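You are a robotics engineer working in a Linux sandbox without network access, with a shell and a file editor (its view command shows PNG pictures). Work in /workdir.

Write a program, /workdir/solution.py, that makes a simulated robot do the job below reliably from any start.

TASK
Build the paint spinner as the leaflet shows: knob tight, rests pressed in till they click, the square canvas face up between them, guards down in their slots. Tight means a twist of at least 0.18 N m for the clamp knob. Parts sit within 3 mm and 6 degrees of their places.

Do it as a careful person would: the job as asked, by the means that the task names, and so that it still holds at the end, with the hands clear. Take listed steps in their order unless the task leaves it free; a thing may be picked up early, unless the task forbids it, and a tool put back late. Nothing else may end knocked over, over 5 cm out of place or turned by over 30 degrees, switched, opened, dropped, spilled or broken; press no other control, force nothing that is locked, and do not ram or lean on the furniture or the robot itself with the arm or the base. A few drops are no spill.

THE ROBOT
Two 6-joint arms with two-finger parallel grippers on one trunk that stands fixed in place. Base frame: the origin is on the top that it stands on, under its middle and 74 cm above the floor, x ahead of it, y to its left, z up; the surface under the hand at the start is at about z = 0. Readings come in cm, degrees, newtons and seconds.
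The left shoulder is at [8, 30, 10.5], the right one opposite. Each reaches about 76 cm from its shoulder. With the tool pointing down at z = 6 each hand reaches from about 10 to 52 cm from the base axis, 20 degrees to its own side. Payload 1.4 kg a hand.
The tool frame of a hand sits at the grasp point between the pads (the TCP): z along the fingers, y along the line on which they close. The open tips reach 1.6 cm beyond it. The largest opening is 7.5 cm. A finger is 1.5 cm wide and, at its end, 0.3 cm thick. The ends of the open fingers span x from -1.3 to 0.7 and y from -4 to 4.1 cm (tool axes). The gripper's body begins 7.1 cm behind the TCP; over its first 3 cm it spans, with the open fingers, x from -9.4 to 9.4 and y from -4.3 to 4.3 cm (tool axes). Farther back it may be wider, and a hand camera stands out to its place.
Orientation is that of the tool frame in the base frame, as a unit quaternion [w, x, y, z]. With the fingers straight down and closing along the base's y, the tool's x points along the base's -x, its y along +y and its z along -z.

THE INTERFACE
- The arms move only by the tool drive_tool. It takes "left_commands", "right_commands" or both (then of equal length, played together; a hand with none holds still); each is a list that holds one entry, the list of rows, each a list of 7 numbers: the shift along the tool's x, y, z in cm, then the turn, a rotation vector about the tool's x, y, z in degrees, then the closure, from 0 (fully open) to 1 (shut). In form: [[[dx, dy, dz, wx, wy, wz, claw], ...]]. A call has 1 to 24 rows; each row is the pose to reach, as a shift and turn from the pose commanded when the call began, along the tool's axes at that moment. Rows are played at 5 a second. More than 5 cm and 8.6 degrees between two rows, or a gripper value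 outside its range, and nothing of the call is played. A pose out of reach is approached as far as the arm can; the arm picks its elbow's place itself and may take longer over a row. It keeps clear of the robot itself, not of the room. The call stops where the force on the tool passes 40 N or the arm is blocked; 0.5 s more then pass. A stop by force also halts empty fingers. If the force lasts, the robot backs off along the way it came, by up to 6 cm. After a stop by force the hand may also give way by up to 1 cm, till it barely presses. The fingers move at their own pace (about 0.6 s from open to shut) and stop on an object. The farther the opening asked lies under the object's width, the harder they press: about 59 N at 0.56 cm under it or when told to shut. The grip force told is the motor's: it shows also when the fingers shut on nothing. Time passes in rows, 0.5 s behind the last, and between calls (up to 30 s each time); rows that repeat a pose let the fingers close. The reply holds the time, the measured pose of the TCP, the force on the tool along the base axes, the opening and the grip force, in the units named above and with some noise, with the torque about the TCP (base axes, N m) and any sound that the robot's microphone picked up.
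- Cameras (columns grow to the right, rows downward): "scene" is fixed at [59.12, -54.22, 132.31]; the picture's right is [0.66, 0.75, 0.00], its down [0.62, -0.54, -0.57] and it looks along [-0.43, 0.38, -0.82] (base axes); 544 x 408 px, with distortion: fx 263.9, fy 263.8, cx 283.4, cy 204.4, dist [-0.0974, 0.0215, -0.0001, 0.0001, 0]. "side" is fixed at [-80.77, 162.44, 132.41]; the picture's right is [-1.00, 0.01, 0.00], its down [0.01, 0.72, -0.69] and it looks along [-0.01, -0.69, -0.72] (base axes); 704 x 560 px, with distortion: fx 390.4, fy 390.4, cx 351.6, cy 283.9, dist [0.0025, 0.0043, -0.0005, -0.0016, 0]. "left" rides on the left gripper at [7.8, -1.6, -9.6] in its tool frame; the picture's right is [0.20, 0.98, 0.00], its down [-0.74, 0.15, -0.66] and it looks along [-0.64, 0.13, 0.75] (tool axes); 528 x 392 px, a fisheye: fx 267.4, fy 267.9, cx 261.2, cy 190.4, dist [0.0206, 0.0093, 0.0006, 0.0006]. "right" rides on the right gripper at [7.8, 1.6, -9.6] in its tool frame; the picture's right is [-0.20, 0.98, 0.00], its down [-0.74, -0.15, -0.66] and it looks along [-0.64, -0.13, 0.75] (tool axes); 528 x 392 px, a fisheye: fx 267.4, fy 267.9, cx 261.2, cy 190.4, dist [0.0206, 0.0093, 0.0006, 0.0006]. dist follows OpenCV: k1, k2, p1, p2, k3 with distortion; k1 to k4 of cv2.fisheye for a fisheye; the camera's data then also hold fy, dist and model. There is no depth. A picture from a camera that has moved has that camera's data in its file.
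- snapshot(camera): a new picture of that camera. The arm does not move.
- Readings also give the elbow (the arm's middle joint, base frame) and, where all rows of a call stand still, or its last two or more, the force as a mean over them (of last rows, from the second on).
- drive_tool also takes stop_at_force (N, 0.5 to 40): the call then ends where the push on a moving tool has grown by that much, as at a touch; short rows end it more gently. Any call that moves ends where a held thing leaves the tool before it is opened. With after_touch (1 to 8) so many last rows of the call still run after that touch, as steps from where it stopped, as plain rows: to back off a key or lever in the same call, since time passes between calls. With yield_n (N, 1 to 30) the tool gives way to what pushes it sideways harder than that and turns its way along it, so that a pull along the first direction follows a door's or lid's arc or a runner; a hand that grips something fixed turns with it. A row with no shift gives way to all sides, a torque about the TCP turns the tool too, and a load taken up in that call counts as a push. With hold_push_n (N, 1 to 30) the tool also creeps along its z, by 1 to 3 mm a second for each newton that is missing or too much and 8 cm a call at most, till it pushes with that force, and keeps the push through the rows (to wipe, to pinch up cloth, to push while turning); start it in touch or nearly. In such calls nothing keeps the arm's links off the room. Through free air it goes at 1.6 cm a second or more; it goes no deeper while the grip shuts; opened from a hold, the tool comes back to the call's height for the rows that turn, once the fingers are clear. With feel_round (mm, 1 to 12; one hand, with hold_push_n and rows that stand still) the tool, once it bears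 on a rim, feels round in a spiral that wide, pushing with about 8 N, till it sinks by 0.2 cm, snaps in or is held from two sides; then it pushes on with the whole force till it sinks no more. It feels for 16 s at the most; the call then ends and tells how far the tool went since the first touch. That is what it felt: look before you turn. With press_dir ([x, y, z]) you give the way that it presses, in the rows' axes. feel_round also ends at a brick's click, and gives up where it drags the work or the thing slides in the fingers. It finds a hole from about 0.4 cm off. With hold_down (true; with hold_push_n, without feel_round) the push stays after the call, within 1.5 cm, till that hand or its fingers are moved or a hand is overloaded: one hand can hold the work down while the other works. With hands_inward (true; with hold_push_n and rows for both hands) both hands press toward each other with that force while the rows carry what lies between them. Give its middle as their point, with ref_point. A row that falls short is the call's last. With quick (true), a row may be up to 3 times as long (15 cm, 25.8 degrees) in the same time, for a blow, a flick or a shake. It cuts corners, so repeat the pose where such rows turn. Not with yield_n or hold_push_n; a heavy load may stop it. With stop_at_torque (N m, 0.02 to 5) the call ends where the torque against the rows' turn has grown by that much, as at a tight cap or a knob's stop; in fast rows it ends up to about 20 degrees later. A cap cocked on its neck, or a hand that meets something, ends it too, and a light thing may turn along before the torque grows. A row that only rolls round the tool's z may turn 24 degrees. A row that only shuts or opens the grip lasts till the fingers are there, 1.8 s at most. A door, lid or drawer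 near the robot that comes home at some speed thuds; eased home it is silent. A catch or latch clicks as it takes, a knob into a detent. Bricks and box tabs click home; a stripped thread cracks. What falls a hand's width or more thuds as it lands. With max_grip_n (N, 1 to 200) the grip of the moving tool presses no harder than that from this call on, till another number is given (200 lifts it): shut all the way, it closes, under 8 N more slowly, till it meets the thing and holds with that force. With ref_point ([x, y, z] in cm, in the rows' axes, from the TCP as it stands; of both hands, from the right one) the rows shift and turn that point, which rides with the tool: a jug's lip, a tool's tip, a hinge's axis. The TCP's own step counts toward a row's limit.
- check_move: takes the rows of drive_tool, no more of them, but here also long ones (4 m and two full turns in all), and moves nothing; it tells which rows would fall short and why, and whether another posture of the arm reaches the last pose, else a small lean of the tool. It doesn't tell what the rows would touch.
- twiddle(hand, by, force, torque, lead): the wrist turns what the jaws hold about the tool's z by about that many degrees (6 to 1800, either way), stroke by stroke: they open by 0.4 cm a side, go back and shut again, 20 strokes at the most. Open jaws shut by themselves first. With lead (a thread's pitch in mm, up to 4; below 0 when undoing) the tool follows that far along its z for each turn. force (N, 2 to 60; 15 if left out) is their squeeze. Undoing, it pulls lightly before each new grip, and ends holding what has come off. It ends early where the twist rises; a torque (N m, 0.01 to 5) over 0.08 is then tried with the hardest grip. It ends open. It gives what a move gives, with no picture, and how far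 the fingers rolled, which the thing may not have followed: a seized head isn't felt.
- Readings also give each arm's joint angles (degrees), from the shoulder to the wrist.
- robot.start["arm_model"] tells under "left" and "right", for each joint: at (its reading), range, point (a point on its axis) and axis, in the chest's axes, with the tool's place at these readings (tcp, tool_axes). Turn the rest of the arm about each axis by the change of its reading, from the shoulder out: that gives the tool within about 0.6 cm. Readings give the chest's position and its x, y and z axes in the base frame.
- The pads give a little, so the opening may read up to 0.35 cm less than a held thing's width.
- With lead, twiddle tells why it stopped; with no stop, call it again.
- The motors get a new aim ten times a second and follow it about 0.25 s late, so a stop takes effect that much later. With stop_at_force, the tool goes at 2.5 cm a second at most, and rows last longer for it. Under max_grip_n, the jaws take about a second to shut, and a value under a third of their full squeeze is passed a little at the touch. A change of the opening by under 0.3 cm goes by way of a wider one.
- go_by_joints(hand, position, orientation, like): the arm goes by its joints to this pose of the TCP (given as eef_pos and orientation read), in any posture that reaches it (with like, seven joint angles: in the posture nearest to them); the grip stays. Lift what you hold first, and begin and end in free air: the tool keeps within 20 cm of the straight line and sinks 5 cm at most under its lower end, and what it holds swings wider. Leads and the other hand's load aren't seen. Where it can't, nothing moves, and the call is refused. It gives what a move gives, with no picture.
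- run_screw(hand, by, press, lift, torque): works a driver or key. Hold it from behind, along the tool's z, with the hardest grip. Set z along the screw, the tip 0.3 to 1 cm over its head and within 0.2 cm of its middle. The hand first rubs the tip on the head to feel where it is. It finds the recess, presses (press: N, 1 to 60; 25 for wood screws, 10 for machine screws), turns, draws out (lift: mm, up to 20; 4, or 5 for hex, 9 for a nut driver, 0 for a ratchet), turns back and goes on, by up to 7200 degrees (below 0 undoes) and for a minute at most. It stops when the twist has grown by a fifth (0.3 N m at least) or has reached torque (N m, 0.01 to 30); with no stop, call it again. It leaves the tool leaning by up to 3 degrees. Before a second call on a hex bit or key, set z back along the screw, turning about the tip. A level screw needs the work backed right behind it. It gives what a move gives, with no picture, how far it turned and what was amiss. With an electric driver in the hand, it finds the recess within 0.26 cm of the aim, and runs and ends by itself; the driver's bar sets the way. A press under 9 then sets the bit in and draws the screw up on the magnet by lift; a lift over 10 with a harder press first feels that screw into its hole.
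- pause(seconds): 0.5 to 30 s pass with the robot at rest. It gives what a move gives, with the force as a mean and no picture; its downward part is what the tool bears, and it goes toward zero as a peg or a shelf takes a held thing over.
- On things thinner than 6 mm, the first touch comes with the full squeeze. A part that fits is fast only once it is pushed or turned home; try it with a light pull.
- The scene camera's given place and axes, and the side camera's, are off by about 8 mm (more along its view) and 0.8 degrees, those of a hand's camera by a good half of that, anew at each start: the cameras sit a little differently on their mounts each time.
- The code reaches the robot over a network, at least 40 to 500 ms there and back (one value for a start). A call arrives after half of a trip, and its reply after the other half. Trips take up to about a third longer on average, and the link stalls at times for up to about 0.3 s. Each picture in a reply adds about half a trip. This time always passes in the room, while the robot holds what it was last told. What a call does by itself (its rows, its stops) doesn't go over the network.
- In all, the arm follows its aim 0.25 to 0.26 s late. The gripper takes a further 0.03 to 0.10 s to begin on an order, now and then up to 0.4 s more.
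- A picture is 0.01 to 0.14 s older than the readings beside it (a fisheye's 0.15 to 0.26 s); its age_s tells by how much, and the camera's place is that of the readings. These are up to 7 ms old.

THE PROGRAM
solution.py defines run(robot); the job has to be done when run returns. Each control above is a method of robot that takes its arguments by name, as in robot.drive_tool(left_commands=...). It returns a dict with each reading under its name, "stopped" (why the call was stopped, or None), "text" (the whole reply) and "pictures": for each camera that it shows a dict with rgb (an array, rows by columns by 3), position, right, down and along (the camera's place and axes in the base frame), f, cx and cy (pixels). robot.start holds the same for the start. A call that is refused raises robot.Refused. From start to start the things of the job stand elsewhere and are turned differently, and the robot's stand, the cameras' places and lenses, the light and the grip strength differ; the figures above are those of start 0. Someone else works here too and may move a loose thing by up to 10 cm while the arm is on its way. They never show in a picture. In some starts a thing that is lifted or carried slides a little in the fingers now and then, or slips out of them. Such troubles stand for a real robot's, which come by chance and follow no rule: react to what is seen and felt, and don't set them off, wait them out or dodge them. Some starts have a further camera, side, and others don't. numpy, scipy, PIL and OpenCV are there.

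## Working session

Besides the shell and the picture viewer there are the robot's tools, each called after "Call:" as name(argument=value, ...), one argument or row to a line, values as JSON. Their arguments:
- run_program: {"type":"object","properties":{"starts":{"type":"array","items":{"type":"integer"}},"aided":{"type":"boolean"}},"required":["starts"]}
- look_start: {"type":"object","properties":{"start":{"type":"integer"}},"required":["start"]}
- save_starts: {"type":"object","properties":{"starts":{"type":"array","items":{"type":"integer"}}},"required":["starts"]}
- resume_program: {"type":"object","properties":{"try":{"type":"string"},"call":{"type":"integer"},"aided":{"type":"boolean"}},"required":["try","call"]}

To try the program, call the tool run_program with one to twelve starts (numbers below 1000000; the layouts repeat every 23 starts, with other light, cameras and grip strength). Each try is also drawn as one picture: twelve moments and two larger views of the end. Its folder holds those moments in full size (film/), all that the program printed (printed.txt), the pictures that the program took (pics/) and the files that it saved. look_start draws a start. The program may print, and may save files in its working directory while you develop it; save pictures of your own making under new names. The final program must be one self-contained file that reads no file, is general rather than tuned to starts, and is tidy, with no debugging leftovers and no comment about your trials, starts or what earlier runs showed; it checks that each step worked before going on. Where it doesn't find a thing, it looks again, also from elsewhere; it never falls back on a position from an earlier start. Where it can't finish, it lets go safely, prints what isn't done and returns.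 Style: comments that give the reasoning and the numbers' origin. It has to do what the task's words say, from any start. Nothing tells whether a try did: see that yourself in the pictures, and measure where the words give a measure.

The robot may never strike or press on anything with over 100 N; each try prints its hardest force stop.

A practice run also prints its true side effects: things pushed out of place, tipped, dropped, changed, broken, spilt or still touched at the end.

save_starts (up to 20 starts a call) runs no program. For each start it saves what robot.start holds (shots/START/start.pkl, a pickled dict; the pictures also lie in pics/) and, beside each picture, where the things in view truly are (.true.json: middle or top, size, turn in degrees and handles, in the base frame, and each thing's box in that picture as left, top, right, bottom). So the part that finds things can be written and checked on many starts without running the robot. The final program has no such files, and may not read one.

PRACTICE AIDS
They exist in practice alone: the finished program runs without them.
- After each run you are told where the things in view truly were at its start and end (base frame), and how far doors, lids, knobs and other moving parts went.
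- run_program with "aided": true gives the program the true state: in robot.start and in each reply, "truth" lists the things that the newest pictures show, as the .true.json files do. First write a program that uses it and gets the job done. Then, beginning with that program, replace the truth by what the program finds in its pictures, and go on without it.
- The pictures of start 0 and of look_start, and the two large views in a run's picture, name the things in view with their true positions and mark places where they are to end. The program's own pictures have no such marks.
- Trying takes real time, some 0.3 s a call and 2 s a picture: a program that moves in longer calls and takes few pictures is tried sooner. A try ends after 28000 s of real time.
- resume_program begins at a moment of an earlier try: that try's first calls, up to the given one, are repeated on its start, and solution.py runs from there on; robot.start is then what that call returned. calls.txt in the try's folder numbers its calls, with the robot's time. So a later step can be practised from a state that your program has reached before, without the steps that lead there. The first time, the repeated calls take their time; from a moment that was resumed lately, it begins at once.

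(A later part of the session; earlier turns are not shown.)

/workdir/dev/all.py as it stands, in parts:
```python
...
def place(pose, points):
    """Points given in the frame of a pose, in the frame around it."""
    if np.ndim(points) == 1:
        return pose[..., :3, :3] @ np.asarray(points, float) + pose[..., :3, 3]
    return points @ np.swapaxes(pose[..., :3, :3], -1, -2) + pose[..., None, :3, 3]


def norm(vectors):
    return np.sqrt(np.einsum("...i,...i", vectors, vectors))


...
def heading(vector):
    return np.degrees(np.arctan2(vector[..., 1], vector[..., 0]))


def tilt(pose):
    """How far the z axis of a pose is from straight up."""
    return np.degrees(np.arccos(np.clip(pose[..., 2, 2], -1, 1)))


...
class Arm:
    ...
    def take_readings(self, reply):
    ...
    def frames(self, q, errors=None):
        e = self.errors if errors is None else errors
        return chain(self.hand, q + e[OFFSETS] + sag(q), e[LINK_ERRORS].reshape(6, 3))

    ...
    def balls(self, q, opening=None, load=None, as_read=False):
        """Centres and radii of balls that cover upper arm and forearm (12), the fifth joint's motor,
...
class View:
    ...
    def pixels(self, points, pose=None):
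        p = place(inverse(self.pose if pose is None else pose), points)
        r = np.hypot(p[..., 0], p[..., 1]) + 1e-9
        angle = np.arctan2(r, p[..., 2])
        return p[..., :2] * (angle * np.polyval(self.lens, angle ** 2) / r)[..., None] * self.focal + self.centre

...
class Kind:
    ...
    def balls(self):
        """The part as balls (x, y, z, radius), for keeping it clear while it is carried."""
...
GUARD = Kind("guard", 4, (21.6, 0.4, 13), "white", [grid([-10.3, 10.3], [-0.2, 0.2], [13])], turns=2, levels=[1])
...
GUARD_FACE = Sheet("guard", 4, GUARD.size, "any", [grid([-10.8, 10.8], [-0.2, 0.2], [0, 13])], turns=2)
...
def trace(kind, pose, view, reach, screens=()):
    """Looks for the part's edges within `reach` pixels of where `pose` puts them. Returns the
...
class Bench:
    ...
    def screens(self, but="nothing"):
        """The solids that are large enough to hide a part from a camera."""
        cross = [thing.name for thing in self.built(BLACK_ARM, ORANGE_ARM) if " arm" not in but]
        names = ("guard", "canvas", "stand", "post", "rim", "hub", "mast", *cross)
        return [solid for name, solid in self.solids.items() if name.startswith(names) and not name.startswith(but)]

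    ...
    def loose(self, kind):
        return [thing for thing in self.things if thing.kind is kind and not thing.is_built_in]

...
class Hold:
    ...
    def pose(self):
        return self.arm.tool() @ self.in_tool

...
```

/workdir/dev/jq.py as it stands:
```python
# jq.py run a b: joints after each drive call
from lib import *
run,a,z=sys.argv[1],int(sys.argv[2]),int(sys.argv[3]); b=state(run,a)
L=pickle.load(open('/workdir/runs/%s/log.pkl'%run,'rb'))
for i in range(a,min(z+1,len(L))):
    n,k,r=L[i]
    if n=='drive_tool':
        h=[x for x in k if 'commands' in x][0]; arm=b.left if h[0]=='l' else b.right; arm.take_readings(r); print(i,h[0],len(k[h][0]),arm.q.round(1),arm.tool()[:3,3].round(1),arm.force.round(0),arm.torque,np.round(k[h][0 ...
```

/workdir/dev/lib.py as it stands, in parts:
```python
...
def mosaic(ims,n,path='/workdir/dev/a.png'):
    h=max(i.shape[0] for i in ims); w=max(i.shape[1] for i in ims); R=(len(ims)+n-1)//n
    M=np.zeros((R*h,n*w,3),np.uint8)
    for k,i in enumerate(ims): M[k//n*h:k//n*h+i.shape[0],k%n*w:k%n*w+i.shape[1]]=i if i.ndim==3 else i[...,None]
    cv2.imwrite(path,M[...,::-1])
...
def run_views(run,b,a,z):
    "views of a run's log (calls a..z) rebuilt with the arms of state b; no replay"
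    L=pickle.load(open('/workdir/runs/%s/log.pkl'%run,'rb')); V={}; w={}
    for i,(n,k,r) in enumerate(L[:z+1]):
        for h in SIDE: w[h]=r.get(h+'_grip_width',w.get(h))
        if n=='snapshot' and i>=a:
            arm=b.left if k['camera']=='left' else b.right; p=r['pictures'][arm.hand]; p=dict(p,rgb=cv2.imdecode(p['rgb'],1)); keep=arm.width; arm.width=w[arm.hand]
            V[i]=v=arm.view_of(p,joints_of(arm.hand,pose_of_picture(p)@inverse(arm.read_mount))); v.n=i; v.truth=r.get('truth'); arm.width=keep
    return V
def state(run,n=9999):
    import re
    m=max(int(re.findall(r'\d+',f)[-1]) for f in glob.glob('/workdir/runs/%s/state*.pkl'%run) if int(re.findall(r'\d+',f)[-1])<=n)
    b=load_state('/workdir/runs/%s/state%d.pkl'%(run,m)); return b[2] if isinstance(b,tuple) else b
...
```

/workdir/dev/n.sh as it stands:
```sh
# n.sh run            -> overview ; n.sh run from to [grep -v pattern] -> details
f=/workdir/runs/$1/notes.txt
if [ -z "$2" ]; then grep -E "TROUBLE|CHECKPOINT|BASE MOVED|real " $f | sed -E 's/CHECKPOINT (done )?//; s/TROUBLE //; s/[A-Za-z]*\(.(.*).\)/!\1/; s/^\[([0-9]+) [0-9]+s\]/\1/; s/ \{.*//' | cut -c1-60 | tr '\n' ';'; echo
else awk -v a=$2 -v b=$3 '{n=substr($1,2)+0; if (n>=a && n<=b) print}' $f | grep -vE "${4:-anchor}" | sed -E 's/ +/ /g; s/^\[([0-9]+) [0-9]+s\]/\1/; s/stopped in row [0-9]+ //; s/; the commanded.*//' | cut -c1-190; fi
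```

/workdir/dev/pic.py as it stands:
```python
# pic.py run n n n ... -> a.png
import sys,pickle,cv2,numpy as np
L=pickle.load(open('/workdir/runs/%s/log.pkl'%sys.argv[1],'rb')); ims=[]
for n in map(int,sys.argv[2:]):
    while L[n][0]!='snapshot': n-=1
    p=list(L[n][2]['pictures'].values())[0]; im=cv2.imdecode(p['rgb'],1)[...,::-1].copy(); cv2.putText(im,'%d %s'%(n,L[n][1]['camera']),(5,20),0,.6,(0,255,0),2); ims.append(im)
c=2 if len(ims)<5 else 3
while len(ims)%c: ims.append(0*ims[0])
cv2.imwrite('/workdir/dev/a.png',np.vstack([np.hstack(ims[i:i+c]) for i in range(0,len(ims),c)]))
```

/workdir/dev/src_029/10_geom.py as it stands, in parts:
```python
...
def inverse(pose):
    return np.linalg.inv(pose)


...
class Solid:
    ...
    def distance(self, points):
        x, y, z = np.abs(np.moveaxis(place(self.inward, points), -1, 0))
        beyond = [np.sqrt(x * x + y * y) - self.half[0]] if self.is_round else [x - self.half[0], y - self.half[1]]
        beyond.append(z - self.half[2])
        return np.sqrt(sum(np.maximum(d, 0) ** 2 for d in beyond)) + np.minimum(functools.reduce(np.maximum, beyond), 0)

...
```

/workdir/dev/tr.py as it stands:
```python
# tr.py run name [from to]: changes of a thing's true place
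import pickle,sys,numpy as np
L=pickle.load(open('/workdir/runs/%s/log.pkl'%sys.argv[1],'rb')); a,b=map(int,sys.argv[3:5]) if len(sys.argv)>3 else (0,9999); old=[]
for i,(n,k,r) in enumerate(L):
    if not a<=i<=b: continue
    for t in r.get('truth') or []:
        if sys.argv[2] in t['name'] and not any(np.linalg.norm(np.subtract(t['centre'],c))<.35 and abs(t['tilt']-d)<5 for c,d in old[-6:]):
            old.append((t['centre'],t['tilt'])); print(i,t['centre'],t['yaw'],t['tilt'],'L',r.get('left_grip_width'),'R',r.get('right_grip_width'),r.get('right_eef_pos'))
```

```bash
cd /workdir/dev && sh n.sh 029_start160 236 395 "anchor|lower|cross " | cut -c1-150 | awk 'NR<46'
```

```text
236 confirm black arm 110 0.8 (-0.00 -0.00 6.46 t0.6 y59.9) | bla 0.0,0.0 z6.5 y-120 t0
236 CHECKPOINT done black arm
236 == orange arm 109 right 1.0 [ 0. 0. -1.] [2.79 0. 1.85] 4.8 (-0.01 -0.01 6.45 t0.0 y150.0)
240 sight orange arm 0.31 [-0.7 0.12 0.07]
242 sight orange arm 0.29 [-0.05 0.08 0.06]
243 gripped 2.48 [ 0.03 -0. 0.17 0. 0.2 -0. ]
249 held orange arm 0.29 [ 0.32 -0.04 -0.33 1.25 -3.22 1.03] (-0.24 0.17 10.74 t3.7 y150.8) | ora 4.8,-2.7 z11.1 y-29 t0
252 held orange arm 0.31 [-0.12 -0.01 -0.02 3. -0.16 -0.17] (0.20 -0.30 8.78 t3.3 y149.8) | ora 5.0,-3.2 z9.1 y-30 t3
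254 slide 1.45 (0.22 -0.20 8.41 t0.9 y149.8) F-2,1,10 M-0.04 w2.48 | ora 5.0,-3.0 z8.8 y-30 t6
256 held orange arm 0.35 [-0.31 -0. 0.45 -1.73 0.78 0.66] (0.46 -0.22 9.03 t2.8 y150.7) | ora 5.0,-3.0 z8.8 y-30 t6
257 text: the right tool went since the first touch: [-0.23, -0.13, -0.08]
257 felt 0.0 F-1,0,8 M0.00 w2.48 | ora 4.9,-2.9 z8.7 y-29 t8
258 slide 4.0 (-0.10 0.30 10.50 t4.1 y152.8) F0,0,-2 M0.03 w2.48 | ora 4.5,-2.5 z10.0 y-29 t7
260 held orange arm 0.27 [-0.03 0.14 0.19 0.2 -2.13 0.02] (-0.10 0.04 10.48 t3.0 y152.8) | ora 4.5,-2.5 z10.0 y-29 t7
263 held orange arm 0.31 [-0.27 -0.01 0.13 -0.25 1.93 -0.66] (0.25 -0.02 9.32 t2.1 y149.3) | ora 4.5,-2.6 z8.8 y-31 t6
268 slide 1.45 (0.10 0.02 8.03 t3.7 y150.5) F-2,1,15 M0.01 w2.48 | ora 3.8,-2.1 z7.6 y-31 t25
270 held orange arm 0.23 [ 0.52 0.08 -0.59 -1.14 -7.58 -0.16] (-0.25 0.30 7.64 t4.0 y150.6) | ora 3.8,-2.1 z7.6 y-31 t25
271 text: the right tool went since the first touch: [-0.11, -0.34, -0.24]
271 felt -0.33 F-2,2,8 M0.04 w2.48 | ora 3.6,-2.4 z7.3 y-31 t26
272 stopped: (right hand): the force on the tool changed by as much as was asked
272 slide -0.35 (-0.20 0.10 7.31 t7.6 y151.6) F-3,0,4 M-0.01 w2.48 | ora 3.6,-2.3 z7.3 y-31 t27
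273 text: the right tool went since the first touch: [-0.38, -0.42, -0.25]
273 felt -0.3 F-3,2,8 M0.01 w2.48 | ora 3.2,-2.7 z7.0 y-31 t28
274 slide 4.0 (-0.01 0.13 10.48 t8.1 y152.2) F-3,-2,-2 M-0.03 w2.48 | ora 3.6,-2.3 z10.4 y-32 t28
276 held orange arm 0.22 [-0.07 -0.01 0.18 0.58 5.6 -0.98] (-0.17 0.13 10.45 t3.1 y151.0) | ora 3.6,-2.3 z10.4 y-32 t28
280 held orange arm 0.16 [-0.39 0.02 0.65 -1.27 10.15 -0.9 ] (0.20 -0.10 11.09 t8.7 y149.6) | ora 3.7,-2.3 z10.4 y-32 t28
285 held orange arm 0.16 [-0.06 0.01 0.12 0.1 1.69 1.35] (-0.10 -0.19 9.12 t1.7 y138.8) | ora 3.3,-3.2 z8.8 y-42 t19
288 held orange arm 0.28 [ 0.02 0.02 0.58 0.09 8.36 -0.19] (-0.17 -0.18 9.70 t10.0 y138.6) | ora 3.3,-3.2 z8.8 y-42 t19
290 slide 1.45 (0.05 -0.03 8.59 t0.8 y137.7) F-1,1,19 M-0.01 w2.48 | ora 3.5,-3.4 z8.4 y-43 t10
292 held orange arm 0.26 [-0.02 -0.04 0.12 0.22 2.36 -0.99] (-0.12 -0.03 8.89 t2.9 y137.0) | ora 3.5,-3.4 z8.4 y-43 t10
293 text: the right tool went since the first touch: [0.28, -0.25, 0.09]
293 felt 0.17 F-1,0,8 M-0.03 w2.48 | ora 3.7,-3.7 z8.5 y-43 t10
294 slide 4.0 (0.01 -0.11 10.62 t2.1 y137.0) F-1,-1,-2 M0.03 w2.48 | ora 3.7,-3.7 z10.0 y-43 t10
296 held orange arm 0.35 [-0.24 -0.14 0.07 1.71 0.23 -1.15] (0.35 -0.31 10.47 t2.1 y135.5) | ora 3.7,-3.7 z10.0 y-43 t10
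299 held orange arm 0.29 [ 0.32 -0. 0.1 0.52 -0.11 -0.53] (-0.25 0.21 9.23 t0.4 y135.9) | ora 3.4,-3.3 z8.7 y-42 t8
303 slide 1.45 (-0.06 0.08 8.78 t1.3 y137.0) F-2,0,22 M-0.01 w2.48 | ora 3.9,-3.5 z8.5 y-42 t9
305 held orange arm 0.33 [ 0.4 0.14 0.07 -0.62 0.82 0.45] (-0.17 0.19 9.14 t2.3 y137.7) | ora 3.9,-3.5 z8.5 y-42 t9
306 text: the right tool went since the first touch: [0.04, -0.33, 0.09]
306 felt 0.26 F-1,0,8 M0.00 w2.48 | ora 3.9,-3.8 z8.6 y-41 t8
307 slide 4.0 (-0.05 0.11 10.74 t2.6 y138.0) F-1,-1,-2 M0.01 w2.48 | ora 4.1,-3.7 z9.9 y-41 t9
309 held orange arm 0.31 [-0.04 -0.07 0.17 -0.64 0.29 0.74] (0.06 -0.04 10.67 t3.0 y138.5) | ora 4.1,-3.7 z9.9 y-41 t9
314 held orange arm 0.35 [ 0.16 -0.04 -0.04 0.35 -0.83 -0.29] (0.26 0.34 9.35 t0.2 y135.8) | ora 4.2,-3.7 z8.7 y-44 t8
317 slide 1.45 (-0.36 0.38 7.61 t1.7 y136.4) F-3,1,26 M-0.01 w2.52 | ora 2.9,-2.7 z7.1 y-44 t28
319 held orange arm 0.34 [-0.02 -0.02 -0.16 2.11 -5.33 -1.38] (-0.55 0.69 7.38 t7.7 y135.1) | ora 2.9,-2.7 z7.1 y-43 t28
320 text: right hand out of reach, approached as far as the arm can: row 2 (row 2: joint 4 at its end (1 is at the shoulder); short by 0.0 cm and 0.0 
```

```bash
cd /workdir/dev && sh n.sh 029_start160 386 880 "anchor" | cut -c1-150 | awk 'NR<26 || NR%12==0' | head -60
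```

```text
387 held orange arm 0.9 [-0. -0. 0.05 0.57 0.1 0.02] (-0.00 0.04 7.99 t0.6 y135.9) | ora 0.0,0.1 z7.9 y-44 t1
388 slide -0.35 (-0.07 -0.50 6.83 t1.6 y135.9) F-2,2,10 M0.02 w2.52 | ora -0.1,-0.4 z6.8 y-44 t2
389 stopped: (right hand): it sank and bears again, or is held from two sides
389 text: the right tool went since the first touch: [0.07, 0.24, -0.51]
389 felt -0.38 F-2,2,8 M-0.03 w2.52 | ora 0.0,-0.1 z6.2 y-44 t2
390 slide -0.35 (0.10 -0.22 6.41 t2.9 y136.4) F-1,3,9 M0.05 w2.52 | ora 0.1,-0.1 z6.1 y-43 t3
395 cross 0.92 (0.12 -0.13 6.48 t0.2 y136.4) | ora 0.1,-0.1 z6.5 y-44 t0
395 lower 0.64 (0.10 -0.15 6.46 t0.5 y46.2) | bla 0.1,-0.1 z6.5 y-134 t0
395 confirm orange arm 129 0.92 (0.13 -0.13 6.51 t1.1 y136.3) | ora 0.1,-0.1 z6.5 y-44 t0
395 CHECKPOINT done orange arm
403 inspect knob 116 0.84 [ 40.66 -40.09 0.95] 0.01
403 == knob 116 right 1.68 [-0.21 0. -0.98] [-0.27 0. 2.21] 5.35 (0.00 0.00 8.45 t0.0 y150.0)
405 sight knob 0.99 [0.02 0.26 0.06]
407 sight knob 1.0 [ 0.07 -0.01 0.03]
408 gripped 3.08 [ 0.03 -0. 0.16 0. 0.06 -0. ]
414 held knob 0.66 [ 0.06 -0.04 -0.13 -0.6 -0.63 0. ] (-0.07 -0.03 11.26 t0.6 y149.8) | kno -0.1,0.0 z11.3 y-12 t0
417 held knob 0.38 [ 0.13 0.02 -0.11 -0.74 -6.67 0. ] (-0.12 0.06 9.56 t6.8 y150.1) | kno 0.0,0.1 z9.7 y-11 t1
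419 slide 0.05 (0.04 -0.11 8.60 t0.2 y150.0) F2,2,0 M0.08 w3.08 | kno 0.0,0.1 z8.4 y-11 t8
421 held knob 0.65 [-0.11 -0.02 0.19 0.63 5.35 -0.01] (0.08 -0.05 8.77 t5.6 y150.2) | kno 0.0,0.1 z8.4 y-11 t8
422 text: the right tool went since the first touch: [-0.22, -0.06, -0.15]
422 felt -0.52 F-1,0,7 M0.02 w3.04 | kno -0.2,0.0 z8.4 y-15 t1
423 slide -0.35 (-0.06 -0.01 8.34 t9.9 y149.5) F1,-2,1 M0.02 w3.04 | kno -0.1,0.1 z8.4 y-15 t1
424 stroke 7 34 [-0.05 0.09 -0.99] [[ 36.58 27.78 73.5 80.9 -3.56 -79.54]
424 block 46 2.18 -1.04 [-74.56 18.47 122.07 -8.52 -39.87 71. ]
430 stopped: (right hand): the torque grew by the amount asked
443 twist F0,0,13 M0.07 w3.08 | kno -0.2,0.4 z8.3 y-65 t3 | bla -0.2,0.3 z6.2 y-139 t3 | hub -0.1,0.2 z2.8 y97 t3
455 twist F5,0,15 M0.03 w3.08 | kno -0.2,0.1 z8.4 y-125 t0 | bla -0.2,0.2 z6.4 y-141 t0 | hub -0.1,0.1 z2.9 y94 t0
466 turned 195 10.14 F4,-1,14 M0.06 w3.08 | kno -0.2,0.1 z8.3 y179 t1 | bla -0.2,0.2 z6.4 y-142 t1 | hub -0.1,0.1 z2.8 y93 t1
480 twist F-1,-2,8 M0.06 w3.12 | kno 0.1,0.5 z8.2 y173 t6 | bla 0.0,0.4 z5.7 y-120 t6 | hub 0.0,0.2 z2.7 y127 t6
492 twist F4,0,11 M0.07 w3.12 | kno -0.1,0.0 z8.3 y112 t0 | bla -0.2,0.1 z6.5 y-124 t0 | hub -0.1,0.0 z2.9 y123 t0
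505 twist F2,1,12 M0.07 w3.12 | kno -0.4,0.5 z8.1 y105 t7 | bla -0.3,0.3 z5.9 y-117 t7 | hub -0.2,0.1 z2.6 y152 t7
517 twist F4,1,10 M0.11 w3.12 | kno -0.1,0.3 z8.2 y43 t3 | bla -0.1,0.3 z6.1 y-122 t3 | hub -0.1,0.1 z2.8 y146 t3
529 twist F5,0,10 M0.10 w3.12 | kno -0.2,0.0 z8.3 y-19 t0 | bla -0.2,0.1 z6.5 y-126 t1 | hub -0.2,0.0 z2.9 y142 t1
542 twist F2,0,10 M0.04 w3.12 | kno -0.3,0.5 z8.1 y-12 t7 | bla -0.3,0.4 z5.8 y-116 t7 | hub -0.2,0.2 z2.6 y174 t7
554 twist F-1,-2,9 M0.07 w3.12 | kno 0.1,0.3 z8.1 y-72 t4 | bla 0.0,0.3 z5.9 y-121 t4 | hub 0.0,0.1 z2.7 y169 t4
566 twist F4,0,10 M0.06 w3.12 | kno -0.2,0.0 z8.2 y-133 t0 | bla -0.2,0.1 z6.4 y-123 t0 | hub -0.1,0.0 z2.9 y167 t0
579 twist F-1,-2,8 M0.05 w3.12 | kno -0.3,0.5 z8.0 y-113 t6 | bla -0.3,0.4 z5.8 y-118 t6 | hub -0.2,0.1 z2.7 y-159 t6
591 twist F2,-1,10 M0.07 w3.12 | kno -0.1,0.1 z8.2 y-174 t1 | bla -0.2,0.2 z6.3 y-123 t1 | hub -0.1,0.1 z2.8 y-164 t1
603 twist F0,-4,6 M0.05 w3.12 | kno -0.2,0.0 z8.2 y125 t0 | bla -0.2,0.1 z6.4 y-124 t1 | hub -0.2,0.0 z2.8 y-166 t1
616 twist F0,-3,9 M0.09 w3.08 | kno -0.2,0.4 z8.0 y154 t5 | bla -0.2,0.3 z5.8 y-119 t5 | hub -0.1,0.2 z2.7 y-131 t5
628 twist F4,0,12 M0.06 w3.08 | kno -0.1,0.1 z8.1 y94 t0 | bla -0.2,0.1 z6.4 y-123 t0 | hub -0.1,0.0 z2.9 y-136 t0
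640 twist F5,0,13 M0.05 w3.08 | kno -0.2,0.0 z8.1 y33 t1 | bla -0.2,0.1 z6.4 y-125 t1 | hub -0.2,0.0 z2.8 y-138 t1
653 twist F1,-2,9 M0.06 w3.08 | kno -0.1,0.5 z7.9 y53 t6 | bla -0.2,0.4 z5.7 y-120 t6 | hub -0.1,0.2 z2.7 y-99 t6
665 twist F4,1,10 M0.05 w3.08 | kno -0.1,0.1 z8.1 y-7 t1 | bla -0.2,0.2 z6.4 y-123 t1 | hub -0.1,0.1 z2.8 y-103 t1
676 turned 1185 9.63 F6,-1,11 M0.04 w3.08 | kno -0.2,0.0 z8.1 y-63 t0 | bla -0.2,0.1 z6.4 y-125 t1 | hub -0.2,0.0 z2.9 y-105 t1
690 twist F1,-1,8 M0.08 w3.12 | kno -0.1,0.3 z8.0 y-54 t4 | bla -0.2,0.3 z5.9 y-121 t4 | hub -0.1,0.1 z2.7 y-78 t4
702 twist F2,-2,8 M0.02 w3.12 | kno -0.2,0.1 z8.1 y-115 t0 | bla -0.2,0.2 z6.4 y-125 t0 | hub -0.2,0.0 z2.9 y-82 t0
715 twist F2,1,14 M0.08 w3.08 | kno -0.4,0.3 z7.9 y-86 t5 | bla -0.3,0.3 z6.1 y-115 t5 | hub -0.2,0.1 z2.7 y-36 t5
727 twist F0,-2,12 M0.08 w3.08 | kno -0.1,0.2 z8.0 y-145 t3 | bla -0.2,0.2 z6.1 y-120 t3 | hub -0.1,0.1 z2.8 y-40 t3
739 twist F1,-4,9 M0.07 w3.08 | kno -0.3,0.0 z8.0 y154 t1 | bla -0.2,0.1 z6.4 y-123 t1 | hub -0.2,0.0 z2.8 y-44 t1
752 twist F-1,-1,6 M0.08 w3.08 | kno -0.3,0.4 z7.9 y-155 t5 | bla -0.3,0.3 z6.0 y-119 t5 | hub -0.2,0.1 z2.7 y4 t5
764 twist F3,0,9 M0.07 w3.08 | kno -0.1,0.3 z7.9 y144 t3 | bla -0.2,0.2 z6.1 y-125 t3 | hub -0.1,0.1 z2.8 y-3 t3
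776 twist F4,0,9 M0.08 w3.04 | kno -0.2,0.1 z8.0 y83 t0 | bla -0.3,0.1 z6.5 y-129 t0 | hub -0.2,0.0 z2.9 y-6 t0
789 twist F-1,-1,9 M0.06 w3.12 | kno -0.5,0.4 z7.8 y135 t6 | bla -0.5,0.2 z6.0 y-120 t6 | hub -0.3,0.1 z2.7 y46 t6
801 twist F0,-2,10 M0.04 w3.12 | kno -0.1,0.3 z7.9 y74 t4 | bla -0.2,0.2 z6.0 y-124 t4 | hub -0.1,0.1 z2.7 y42 t4
813 twist F5,-1,10 M0.04 w3.08 | kno -0.2,0.1 z7.9 y12 t2 | bla -0.3,0.1 z6.4 y-126 t2 | hub -0.1,0.1 z2.8 y40 t2
826 twist F0,-2,8 M0.06 w3.08 | kno -0.1,0.5 z7.8 y65 t6 | bla -0.1,0.4 z5.7 y-119 t6 | hub -0.1,0.2 z2.7 y76 t6
838 twist F4,-1,10 M0.06 w3.08 | kno 0.0,0.1 z7.9 y5 t1 | bla -0.1,0.2 z6.4 y-123 t1 | hub -0.1,0.1 z2.8 y72 t1
850 twist F5,-1,12 M0.03 w3.08 | kno -0.1,0.1 z7.9 y-55 t1 | bla -0.1,0.2 z6.4 y-125 t1 | hub -0.1,0.1 z2.8 y71 t1
863 twist F4,2,12 M0.09 w3.08 | kno -0.1,0.5 z7.8 y-5 t5 | bla -0.1,0.4 z5.8 y-120 t5 | hub -0.1,0.2 z2.7 y104 t5
```

```bash
cd /workdir/dev && cat > t61.py <<'E'
# score distributions of sight/held/confirm per kind
import glob,re,sys,collections,numpy as np
D=collections.defaultdict(list)
for f in sorted(sum([glob.glob('/workdir/runs/%s*/notes.txt'%p) for p in sys.argv[1:]],[])):
    for l in open(f):
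        m=re.match(r'\[(\d+) \d+s\] (sight|held|confirm|inspect) ([a-z ]+?) (?:\d\d\d )?(-?\d\.\d+)',l)
        if m: D[m[2],m[3]].append((float(m[4]),f.split('start')[1][:3],int(m[1])))
for k in sorted(D):
    v=sorted(D[k]); seen=[]; 
    for s,r,n in v:
        if r not in [x[1] for x in seen]: seen.append((s,r,n))
    print(*k,len(v),np.percentile([x[0] for x in v],[10,50]).round(2),' '.join('%.2f:%s@%d'%x for x in seen[:5]))
E
python3 t61.py 028 029; python3 tr.py 029_start160 "orange spinner arm" 0 245 | tail -4
```

```text
confirm bearing 44 [0.5 0.6] 0.32:126@210 0.38:149@201 0.44:137@192 0.46:129@121 0.49:118@128
confirm black arm 21 [0.66 0.79] 0.63:152@255 0.65:123@272 0.66:151@390 0.69:142@280 0.73:129@255
confirm canvas 20 [0.66 0.77] 0.21:131@653 0.62:129@616 0.67:123@589 0.69:142@596 0.70:152@657
confirm guard 56 [0.41 0.56] 0.29:152@833 0.33:116@810 0.33:142@814 0.38:146@827 0.41:135@1052
confirm hub 21 [0.55 0.59] 0.53:120@211 0.55:131@230 0.55:155@214 0.56:118@244 0.56:146@212
confirm knob 27 [0.41 0.65] 0.35:155@478 0.39:146@378 0.41:129@370 0.41:142@389 0.42:118@403
confirm orange arm 24 [0.82 0.89] 0.67:131@297 0.81:155@359 0.82:151@417 0.83:149@300 0.84:137@283
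confirm rest 79 [0.8  0.91] 0.50:147@496 0.72:152@546 0.73:154@570 0.78:129@517 0.79:149@445
confirm spacer 22 [0.35 0.44] 0.33:118@160 0.33:128@189 0.35:137@162 0.39:154@157 0.39:160@155
held bearing 129 [0.58 0.84] 0.42:126@191 0.46:149@182 0.47:159@170 0.49:146@170 0.52:152@174
held black arm 67 [0.51 0.68] 0.19:142@265 0.38:116@297 0.50:118@288 0.50:155@252 0.52:123@257
held canvas 36 [0.63 0.79] 0.44:129@604 0.58:123@577 0.65:135@740 0.65:152@644 0.72:131@640
held guard 389 [0.37 0.56] 0.19:123@643 0.23:126@721 0.27:137@756 0.29:142@617 0.31:143@750
held hub 63 [0.5  0.59] 0.44:154@208 0.47:120@205 0.48:116@279 0.49:118@238 0.49:155@196
held knob 75 [0.62 0.74] 0.38:160@417 0.48:147@332 0.53:123@315 0.60:137@315 0.62:117@357
held orange arm 95 [0.31 0.9 ] 0.16:160@280 0.73:131@280 0.78:126@304 0.78:159@300 0.82:147@268
held rest 200 [0.69 0.93] 0.50:129@496 0.51:154@657 0.52:147@470 0.62:131@545 0.64:152@526
held spacer 66 [0.72 0.88] 0.47:118@148 0.56:159@141 0.61:151@195 0.67:146@133 0.71:116@211
inspect bearing 35 [0.64 0.87] 0.56:123@167 0.56:146@159 0.59:151@222 0.63:128@100 0.72:152@162
inspect black arm 17 [0.57 0.69] 0.46:118@251 0.50:129@228 0.61:135@200 0.62:123@245 0.66:143@223
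inspect canvas 14 [0.17 0.56] 0.14:131@863 0.55:120@573 0.56:135@706 0.64:137@590 0.70:147@587
inspect hub 2 [0.75 0.76] 0.75:126@218 0.76:142@212
inspect knob 8 [0.64 0.81] 0.63:117@341 0.65:147@289 0.78:137@292 0.84:151@425 0.84:160@403
inspect orange arm 2 [0.91 0.92] 0.91:117@243 0.93:155@230
inspect rest 2 [0.84 0.87] 0.83:151@698 0.91:135@654
inspect spacer 14 [0.68 0.91] 0.60:128@137 0.67:151@140 0.71:116@191 0.89:123@133 0.94:117@143
sight bearing 120 [0.66 0.81] 0.05:123@169 0.11:128@204 0.60:129@165 0.64:118@185 0.64:126@185
sight black arm 49 [0.51 0.67] 0.18:159@226 0.38:120@227 0.47:118@260 0.50:143@229 0.56:146@228
sight canvas 49 [0.53 0.65] 0.37:131@629 0.50:135@719 0.52:155@689 0.57:129@591 0.57:159@655
sight guard 168 [0.38 0.61] 0.05:126@877 0.07:137@961 0.07:147@878 0.21:149@667 0.29:135@906
sight hub 53 [0.49 0.57] 0.11:120@177 0.38:129@191 0.46:117@206 0.48:126@224 0.49:118@218
sight knob 58 [0.65 0.84] 0.39:117@320 0.62:118@329 0.68:147@296 0.70:126@324 0.73:135@262
sight orange arm 53 [0.46 0.92] 0.04:152@259 0.29:160@242 0.84:149@273 0.86:129@262 0.86:131@272
sight rest 189 [0.8  0.84] 0.34:147@464 0.70:143@539 0.75:155@597 0.76:129@545 0.77:118@472
sight spacer 59 [0.6  0.92] 0.22:151@142 0.25:116@140 0.71:128@166 0.78:118@138 0.90:117@147
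0 [11.8, 4.8, 0.6] -107.0 0 L 7.52 R 7.52 [39.95, -29.67, 13.45]
212 [9.6, -0.2, 0.6] -108.0 0 L 0.6 R 4.8 [21.81, 6.11, 4.33]
244 [9.5, -0.1, 3.4] -107.0 0 L 0.6 R 2.48 [12.86, 6.61, 4.95]
245 [41.6, -9.1, 17.7] -39.0 16 L 0.6 R 2.48 [35.71, -5.43, 18.83]
```

```bash
cd /workdir/dev && sh n.sh 029_start149 662 680 | cut -c1-200; grep -A30 Traceback ../runs/029_start149/notes.txt | grep -E "line [0-9]+, in" | awk '{print $NF}' | tr '\n' ' '; python3 jq.py 029_start149 663 671; python3 tr.py 029_start149 "guard stand" 0 680 | tail -4; python3 pic.py 029_start149 667
```

```text
662 confirm canvas 104 0.78 (-0.04 0.17 9.30 t0.1 y59.0) | can -0.0,0.2 z9.3 y-31 t0
662 CHECKPOINT done canvas
662 guards (4, 5, 6, 7) (0, 2, 1, 3) 12
662 == guard 102 right 0.2 [ 0.41 0. -0.91] [-0.46 0. 12.09] 2.6 (0.00 -11.80 1.30 t0.0 y-0.0)
667 sight guard 0.21 [ 0.14 -0.65 -0.1 ]
667 TROUBLE Lost('the guard is no longer where it was') 
671 stopped: (right hand): the force on the tool passed its limit at 46 N (the readings are from after the stop)
671 Traceback (most recent call last):
671 real 2469 cpu 110 {'drive_tool': 1950, 'snapshot': 276}
install reach_for sight_loose run run install recover look_again cover look_over travel pass_along follow 663 l 20 [ 1.7 -5.9 74.7 70.7  9.5 35.6] [38.9 30.7 30.5] [1. 0. 2.] [ 0.03 -0.04 -0.06] [   0.3  -25.7  -42.   -20.3   62.8 -107.8]
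664 l 10 [ 25.4 -25.8  90.7  79.6   0.3   0.4] [24.3 38.7 28. ] [1. 0. 2.] [ 0.01 -0.05 -0.06] [ 14.2  -1.3  -8.3 -22.1  10.8 -54. ]
665 r 20 [28.6 11.8 70.6 58.6 -3.1 28.3] [42.2 -6.9 24.5] [ 0. -1.  1.] [ 0.08 -0.01 -0.03] [ 17.9  14.1  23.7  47.9  14.5 -53.8]
666 r 7 [31.7 19.9 71.4 65.1  6.1 20.6] [41.4 -8.4 17. ] [-1. -1. -1.] [ 0.1  -0.04 -0.03] [  4.5  -3.4   4.7  12.5  10.6 -10.4]
668 r 2 [31.7 19.9 71.4 65.1  6.1 20.6] [41.4 -8.4 17. ] [-2. -1. -1.] [0.05 0.   0.01] [-0. -0.  0. -0. -0.  0.]
669 r 9 [32.2 18.7 65.6 72.1  6.3 21. ] [40.1 -8.9 20.1] [ 0. -0. -2.] [ 0.03 -0.04  0.05] [-0.2  0.  -3.8 -0.2 -0.6  1. ]
670 r 10 [32.4 25.2 45.  86.3  6.4 21. ] [40.  -8.8 24.5] [-2. -2. -2.] [0.   0.03 0.05] [-1.7  0.2 -3.7  0.1  0.3 -0. ]
671 r 10 [ 20.3  31.2  61.1  77.9 -20.8  29.3] [41.1 -8.6 15.5] [-0. -2.  5.] [-0.03  0.   -0.05] [  3.8  -0.6  13.  -14.1  24.   21.5]
```

View /workdir/dev/a.png

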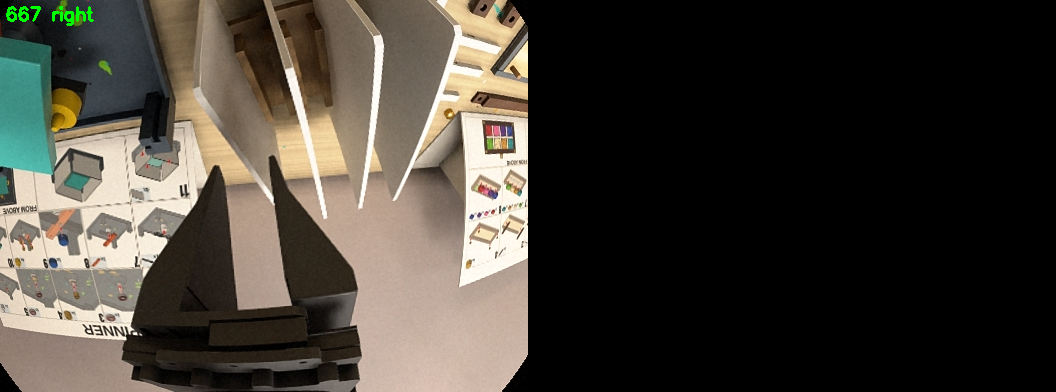

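```bash
cd /workdir/dev && cat > tg.py <<'E'
# tg.py run name a b : all true things of a name whenever they change
import pickle,sys,numpy as np
L=pickle.load(open('/workdir/runs/%s/log.pkl'%sys.argv[1],'rb')); known=[]
for i,(n,k,r) in enumerate(L):
    new=[t for t in r.get('truth') or [] if sys.argv[2] in t['name'] and all(np.linalg.norm(np.subtract(t['centre']+[t['tilt']/8],u['centre']+[u['tilt']/8]))>float((sys.argv+[.25])[5]) for u in known)]
    known+=new
    if new and int(sys.argv[3])<=i<=int(sys.argv[4]): print(i,*['%s y%d t%d |'%(t['centre'],t['yaw'],t['tilt']) for t in new])
E
python3 tg.py 029_start149 guard 0 680; grep -E "measure|guard [0-9.]+\*" ../runs/029_start149/notes.txt; python3 - <<'E'
exec(open('lib.py').read())
b=state('029_start149',662); print(b.base[:3,3],heading(b.base[:3,0]))
for g in b.loose(GUARD): print(g.name,g.middle,heading(g.pose[:3,0]),tilt(g.pose))
v=run_views('029_start149',b,667,667)[667]; g=[g for g in b.loose(GUARD) if '102' in g.name][0]
im=v.rgb.copy(); im=cv2.resize(im,None,fx=2,fy=2)
for g in b.loose(GUARD):
  tr=trace(GUARD_FACE,g.pose,v,2.5,b.screens(g.name))
  if tr:
    for p,m in zip(v.pixels(place(g.pose,tr[0])),tr[3]): cv2.circle(im,tuple((p*2).round().astype(int)),1,(int(255*(1-m)),int(255*m),255*int(m<.5)),-1)
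mosaic([im],1)
E
```

```text
0 [40.9, 3.9, 7.5] y12 t0 | [41.8, 0.0, 7.5] y12 t0 | [42.6, -3.9, 7.5] y12 t0 | [43.5, -7.8, 7.5] y12 t0 |
463 [41.6, -4.0, 8.3] y13 t9 |
466 [41.2, -4.6, 8.7] y13 t13 |
468 [44.1, 4.4, 7.5] y19 t1 | [45.4, 0.6, 7.5] y18 t0 | [44.1, -4.6, 11.7] y18 t39 | [48.1, -7.1, 7.5] y18 t3 |
469 [44.2, -4.4, 11.7] y16 t38 |
470 [47.3, -2.8, 7.5] y18 t0 |
484 [48.0, -6.8, 7.5] y18 t0 |
671 [47.8, -6.6, 7.6] y18 t4 |
[87 230s] guard 0.92* 0.94* 0.90* 0.93*
[96 258s] measure guard 101 0.63 [-0.53 -0.11  0.02 -0.04  0.15 -0.45]
[96 258s] measure guard 103 0.67 [-0.38 -0.07 -0.    0.2  -0.11 -0.18]
[96 258s] measure guard 100 0.57 [ 0.33 -0.    0.    0.6   0.12 -0.17]
[96 258s] measure guard 102 0.63 [-0.34  0.38  0.01  1.88 -0.    0.  ]
[126 353s] stopped: stopped in row 2 (right hand): it sank and bears again, or is held from two sides; the commanded pose is now the measured one
[156 427s] stopped: stopped in row 2 (right hand): it sank and bears again, or is held from two sides; the commanded pose is now the measured one
[387 966s] stopped: stopped in row 12 (right hand): the torque grew by the amount asked; the commanded pose is now the measured one
[436 1073s] stopped: stopped in row 2 (right hand): it sank and bears again, or is held from two sides; the commanded pose is now the measured one
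[510 1245s] stopped: stopped in row 2 (right hand): it sank and bears again, or is held from two sides; the commanded pose is now the measured one
[561 1374s] stopped: stopped in row 2 (right hand): it sank and bears again, or is held from two sides; the commanded pose is now the measured one
[614 1499s] stopped: stopped in row 2 (right hand): it sank and bears again, or is held from two sides; the commanded pose is now the measured one
<run_path>.Trouble: stopped in row 9 (right hand): the force on the tool passed its limit at 46 N (the readings are from after the stop); the commanded pose is now the measured one
[ 38.62 -27.58   0.  ] -0.15752369838702168
guard 101 [41.77 -0.09  7.52] 12.223245775667424 0.1734049702560866
guard 103 [42.65 -4.    7.5 ] 12.496835763967743 0.23444800283787162
guard 100 [40.96  3.82  7.51] 12.417888333759716 0.6057738047339556
guard 102 [43.44 -7.73  7.51] 12.644143377916704 1.8759149554812988
```

View /workdir/dev/a.png

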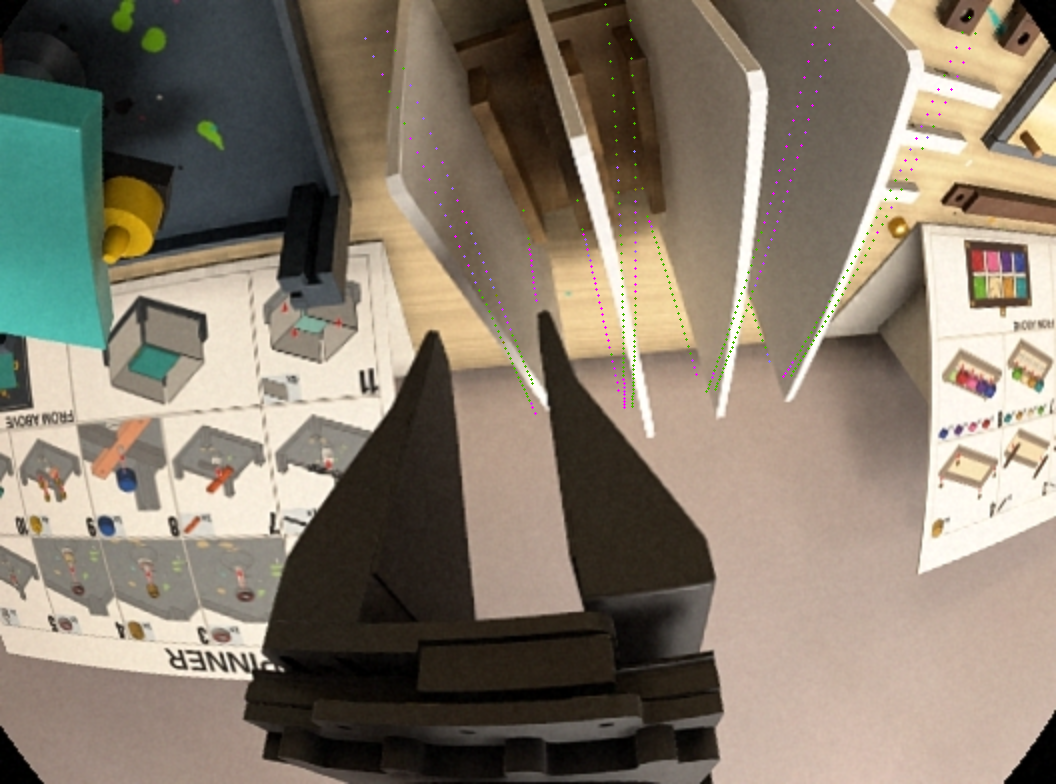

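```bash
cd /workdir/dev && sh n.sh 029_start149 445 471 | cut -c1-140; python3 jq.py 029_start149 460 471; python3 - <<'E'
exec(open('lib.py').read())
b=state('029_start149',445); L=pickle.load(open('/workdir/runs/029_start149/log.pkl','rb')); a=b.left
for n in range(460,471):
    nm,k,r=L[n]
    if nm!='drive_tool': continue
    a.take_readings(r); a.opening=a.width; c,rad=a.balls(a.q)
    out=[]
    for g in b.loose(GUARD):
        d=b.solids[g.name].distance(c)-rad; out.append((g.name[-3:],d.min().round(1),d.argmin()))
    g=[g for g in b.loose(GUARD) if '103' in g.name][0]; corner=place(g.pose,np.array([[-10.8,0,13],[10.8,0,13]])); corner=corner[corner[:,0].argmin()]
    f=a.frames(a.q); print(n,out,'corner in f2,f3,f4,tool',*[place(inverse(f[i]),corner).round(1) for i in (2,3,4,6)])
E
ls ../runs/029_start149/film; grep -n "^LINKS" -B6 -A40 src/10_geom.py | head -70
```

```text
445 cross 0.82 (0.08 -0.19 6.47 t0.1 y60.3) | ora 0.1,-0.2 z6.5 y61 t0
445 lower 0.49 (0.09 -0.21 6.49 t0.1 y-31.1) | bla 0.1,-0.2 z6.5 y149 t0
445 confirm rest 118 0.79 (6.03 -3.75 7.62 t0.1 y-31.1) | res 6.1,-3.7 z6.8 y-115 t0
445 CHECKPOINT done rest 1
445 steady 1 0.96 60 1 27
452 cross 0.94 (0.05 -0.12 6.45 t0.1 y45.8) | ora 0.1,-0.1 z6.5 y46 t0
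452 lower 0.69 (0.04 -0.11 6.45 t0.1 y-45.5) | bla 0.1,-0.1 z6.5 y135 t0
456 cross gripped right F-2,0,1 M0.03 w3.12 | ora 0.1,-0.2 z6.4 y46 t1
465 cross 0.88 (0.09 -0.12 6.47 t0.2 y106.5) | ora 0.0,-0.1 z6.5 y106 t0
465 lower 0.47 (-0.02 -0.35 6.44 t0.1 y14.8) | bla 0.0,-0.1 z6.5 y-165 t0
470 TROUBLE Trouble('the fingers shut to 0.0 cm on the cross') 
471 steady 1 0.73 15 1 27
460 r 10 [  6.   13.6  84.1  78.8  -5.4 -51.2] [ 38.2 -28.4  14.4] [-1.  0. -2.] [-0.02 -0.03 -0.03] [ 0.1  0.1 -4.6 -0.3 -0.1 -0.3]
461 r 18 [-45.7 -24.9  90.3  79.6  -0.6  -0.8] [ 20.5 -44.8  28. ] [2. 0. 0.] [-0.02 -0.05  0.05] [ 21.3   6.5 -15.8  37.3 -20.7  97.4]
462 l 20 [-47.8  29.   36.6  49.9  -0.5  25.3] [44.5 -9.4 34.9] [-3.  4. -5.] [ 0.   -0.09  0.  ] [ -2.1 -51.7  -6.9  50.5 -37.6  69.9]
463 l 11 [-56.8  50.3  39.9  56.3   9.6  10. ] [ 35.5 -18.5  10.5] [-0. -4.  6.] [0.64 0.17 0.25] [ 13.9 -19.9  11.7  24.4  23.8  -9.3]
466 l 9 [-57.6  55.8  31.8  60.3   8.9   8.1] [ 35.2 -19.4   9.2] [-7.  3. 23.] [2.97 1.1  0.57] [-1.2  0.9  3.  -2.6 -2.1  2.7]
467 l 5 [-57.   63.3  18.6  67.3   9.4   6. ] [ 35.7 -19.6   8.4] [-10.   3.  32.] [3.87 1.39 0.82] [-0.7  1.2  1.6 -0.7 -1.6 -0.5]
468 l 5 [-56.5  67.1  14.7  59.7   7.2   8.4] [ 38.9 -22.    8.1] [-6.  3. 15.] [1.05 0.23 0.84] [-0.9  0.6  0.8 -0.5 -2.4  0.1]
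469 l 5 [-57.3  60.8  26.5  55.4   7.3  12.5] [ 37.9 -21.6   8.3] [-1. -1.  3.] [0.03 0.   0.06] [ 1.8 -1.7 -1.8  1.5  4.9  0.4]
470 l 2 [-57.2  59.8  28.3  55.2   6.8  13. ] [ 38.  -21.2   8.3] [-0. -0.  7.] [0.04 0.05 0.  ] [-0.  0. -0. -0.  0. -0.]
471 l 10 [-56.2  51.   38.3  55.8   8.   13.6] [ 37.  -18.5  10.8] [ 1. -2. -1.] [-0.03  0.    0.06] [ 0.4  0.  -4.5  1.   0.7 -0.3]
460 [('101', np.float64(37.0), np.int64(0)), ('103', np.float64(40.7), np.int64(0)), ('100', np.float64(33.6), np.int64(0)), ('102', np.float64(44.4), np.int64(0))] corner in f2,f3,f4,tool [  7.6 -44.1 -25.9] [-22.7 -44.2 -28.2] [-22.7 -43.5 -22.2] [ 15.9 -44.6   5.6]
461 [('101', np.float64(37.0), np.int64(0)), ('103', np.float64(40.7), np.int64(0)), ('100', np.float64(33.6), np.int64(0)), ('102', np.float64(44.4), np.int64(0))] corner in f2,f3,f4,tool [  7.6 -44.1 -25.9] [-22.7 -44.2 -28.1] [-22.7 -43.5 -22.2] [ 15.9 -44.6   5.6]
462 [('101', np.float64(16.0), np.int64(86)), ('103', np.float64(16.8), np.int64(86)), ('100', np.float64(16.0), np.int64(86)), ('102', np.float64(18.4), np.int64(86))] corner in f2,f3,f4,tool [ 19.   -5.3 -29.7] [-27.4  -5.3 -23.6] [-27.4  -5.  -16.3] [ 17.3 -17.4  -0.3]
463 [('101', np.float64(2.6), np.int64(86)), ('103', np.float64(-0.6), np.int64(86)), ('100', np.float64(6.3), np.int64(86)), ('102', np.float64(1.2), np.int64(86))] corner in f2,f3,f4,tool [ 22.4   1.7 -12.9] [-12.4   1.7 -14.4] [-12.4   2.9  -6.5] [  8.3   0.1 -10.1]
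466 [('101', np.float64(3.7), np.int64(86)), ('103', np.float64(0.4), np.int64(86)), ('100', np.float64(7.4), np.int64(86)), ('102', np.float64(0.8), np.int64(86))] corner in f2,f3,f4,tool [ 20.3   2.4 -11.7] [-12.6   2.3 -13.2] [-12.6   3.3  -5.2] [  8.6   0.8 -11.4]
467 [('101', np.float64(4.1), np.int64(86)), ('103', np.float64(0.6), np.int64(86)), ('100', np.float64(7.8), np.int64(86)), ('102', np.float64(0.4), np.int64(86))] corner in f2,f3,f4,tool [ 17.7   1.9 -10.5] [-12.8   1.8 -12.5] [-12.8   2.7  -4.6] [  8.6   0.7 -12. ]
468 [('101', np.float64(6.3), np.int64(86)), ('103', np.float64(2.3), np.int64(86)), ('100', np.float64(7.8), np.int64(4)), ('102', np.float64(-1.7), np.int64(86))] corner in f2,f3,f4,tool [17.2  1.5 -8.8] [-13.9   1.4  -9. ] [-13.9   1.6  -1.3] [  9.5  -1.2 -15.3]
469 [('101', np.float64(5.6), np.int64(86)), ('103', np.float64(1.6), np.int64(86)), ('100', np.float64(9.5), np.int64(86)), ('102', np.float64(-2.4), np.int64(86))] corner in f2,f3,f4,tool [19.1  2.1 -9.9] [-13.5   2.1  -9.9] [-13.5   2.4  -2.1] [  9.3  -1.4 -14.5]
470 [('101', np.float64(5.3), np.int64(86)), ('103', np.float64(1.2), np.int64(86)), ('100', np.float64(9.2), np.int64(86)), ('102', np.float64(-2.3), np.int64(86))] corner in f2,f3,f4,tool [ 19.4   2.1 -10. ] [-13.4   2.  -10.1] [-13.4   2.3  -2.4] [  9.1  -1.5 -14.2]
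00_0s.png
01_48s.png
02_98s.png
03_147s.png
04_222s.png
05_389s.png
06_535s.png
07_841s.png
08_983s.png
09_1155s.png
10_1422s.png
11_1645s.png
161-
162-# -------------------------------------------------------------- kinematics
163-# The links are those of robot.start["arm_model"], with its idle third joint left out
164-# and the left arm's mirrored joints counted in the sense of the right arm's.
165-
166-SIDE = {"left": 1, "right": -1}
167:LINKS = np.array([[6, 0, 10.5], [2, 0, 0], [0, 0, 26.404], [24.5, 0, 6], [0, 0, -7.4], [0, 0, 0]])
168-SHOULDER_Y = 30.0
169-TCP = np.array([4.4, 0, 16.63])
170-Q_MIN = np.array([-148, -88, 2, -88, -88, -118.0])
171-Q_MAX = np.array([148, 118, 175, 88, 88, 118.0])
172-# With the elbow bent by less, the arm has no reach to spare for corrections.
173-STRAIGHT = 25
174-
175-
176-def chain(hand, q, link_errors=0.0):
177-    """The frames of the six joints and, last, that of the tool."""
178-    links = LINKS + link_errors
179-    turns = (turn(2, q[..., 0]), turn(1, q[..., 1]), turn(1, q[..., 2] - 90), turn(1, q[..., 3] - 90),
180-             turn(0, -q[..., 4]), turn(1, 180) @ turn(2, q[..., 5]))
181-    frames = [shift([0, SHOULDER_Y * SIDE[hand], 0])]
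182-    for link, joint in zip(links, turns):
183-        frames.append(frames[-1] @ shift(link) @ joint)
184-    return frames[1:] + [frames[-1] @ shift(TCP)]
185-
186-
187-def joints_of(hand, pose):
188-    """The elbow-up joint angles that read as this tool pose; NaN out of reach."""
189-    wrist = place(pose, -TCP) - LINKS[0] - [0, SHOULDER_Y * SIDE[hand], 0]
190-    swing = heading(wrist)
191-    local = turn(2, -swing) @ pose
192-    sideways = np.degrees(np.arcsin(np.clip(-local[..., 1, 2], -1, 1)))
193-    pitch = np.arctan2(-local[..., 0, 2], -local[..., 2, 2])
194-    rolled = turn(1, 180) @ turn(0, sideways) @ turn(1, -np.degrees(pitch)) @ local
195-    out = norm(wrist[..., :2]) - LINKS[1, 0] - LINKS[4, 2] * np.sin(pitch)
196-    high = wrist[..., 2] - LINKS[4, 2] * np.cos(pitch)
197-    upper, fore = norm(LINKS[2]), norm(LINKS[3])
198-    c = (out ** 2 + high ** 2 - upper ** 2 - fore ** 2) / (2 * upper * fore)
199-    bend = np.arccos(np.where(np.abs(c) <= 1, c, np.nan))
200-    shoulder = np.degrees(np.arctan2(out, high) - np.arctan2(fore * np.sin(bend), upper + fore * c))
201-    elbow = np.degrees(bend + np.arctan2(LINKS[3, 2], LINKS[3, 0]))
202-    return np.stack([swing, shoulder, elbow, np.degrees(pitch) + 180 - shoulder - elbow, sideways,
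203-                     heading(rolled[..., :3, 0])], -1)
204-
205-
206-def sag(q):
207-    """How far gravity bends each joint beyond its reading: the moments of the links' weights (N m)
```

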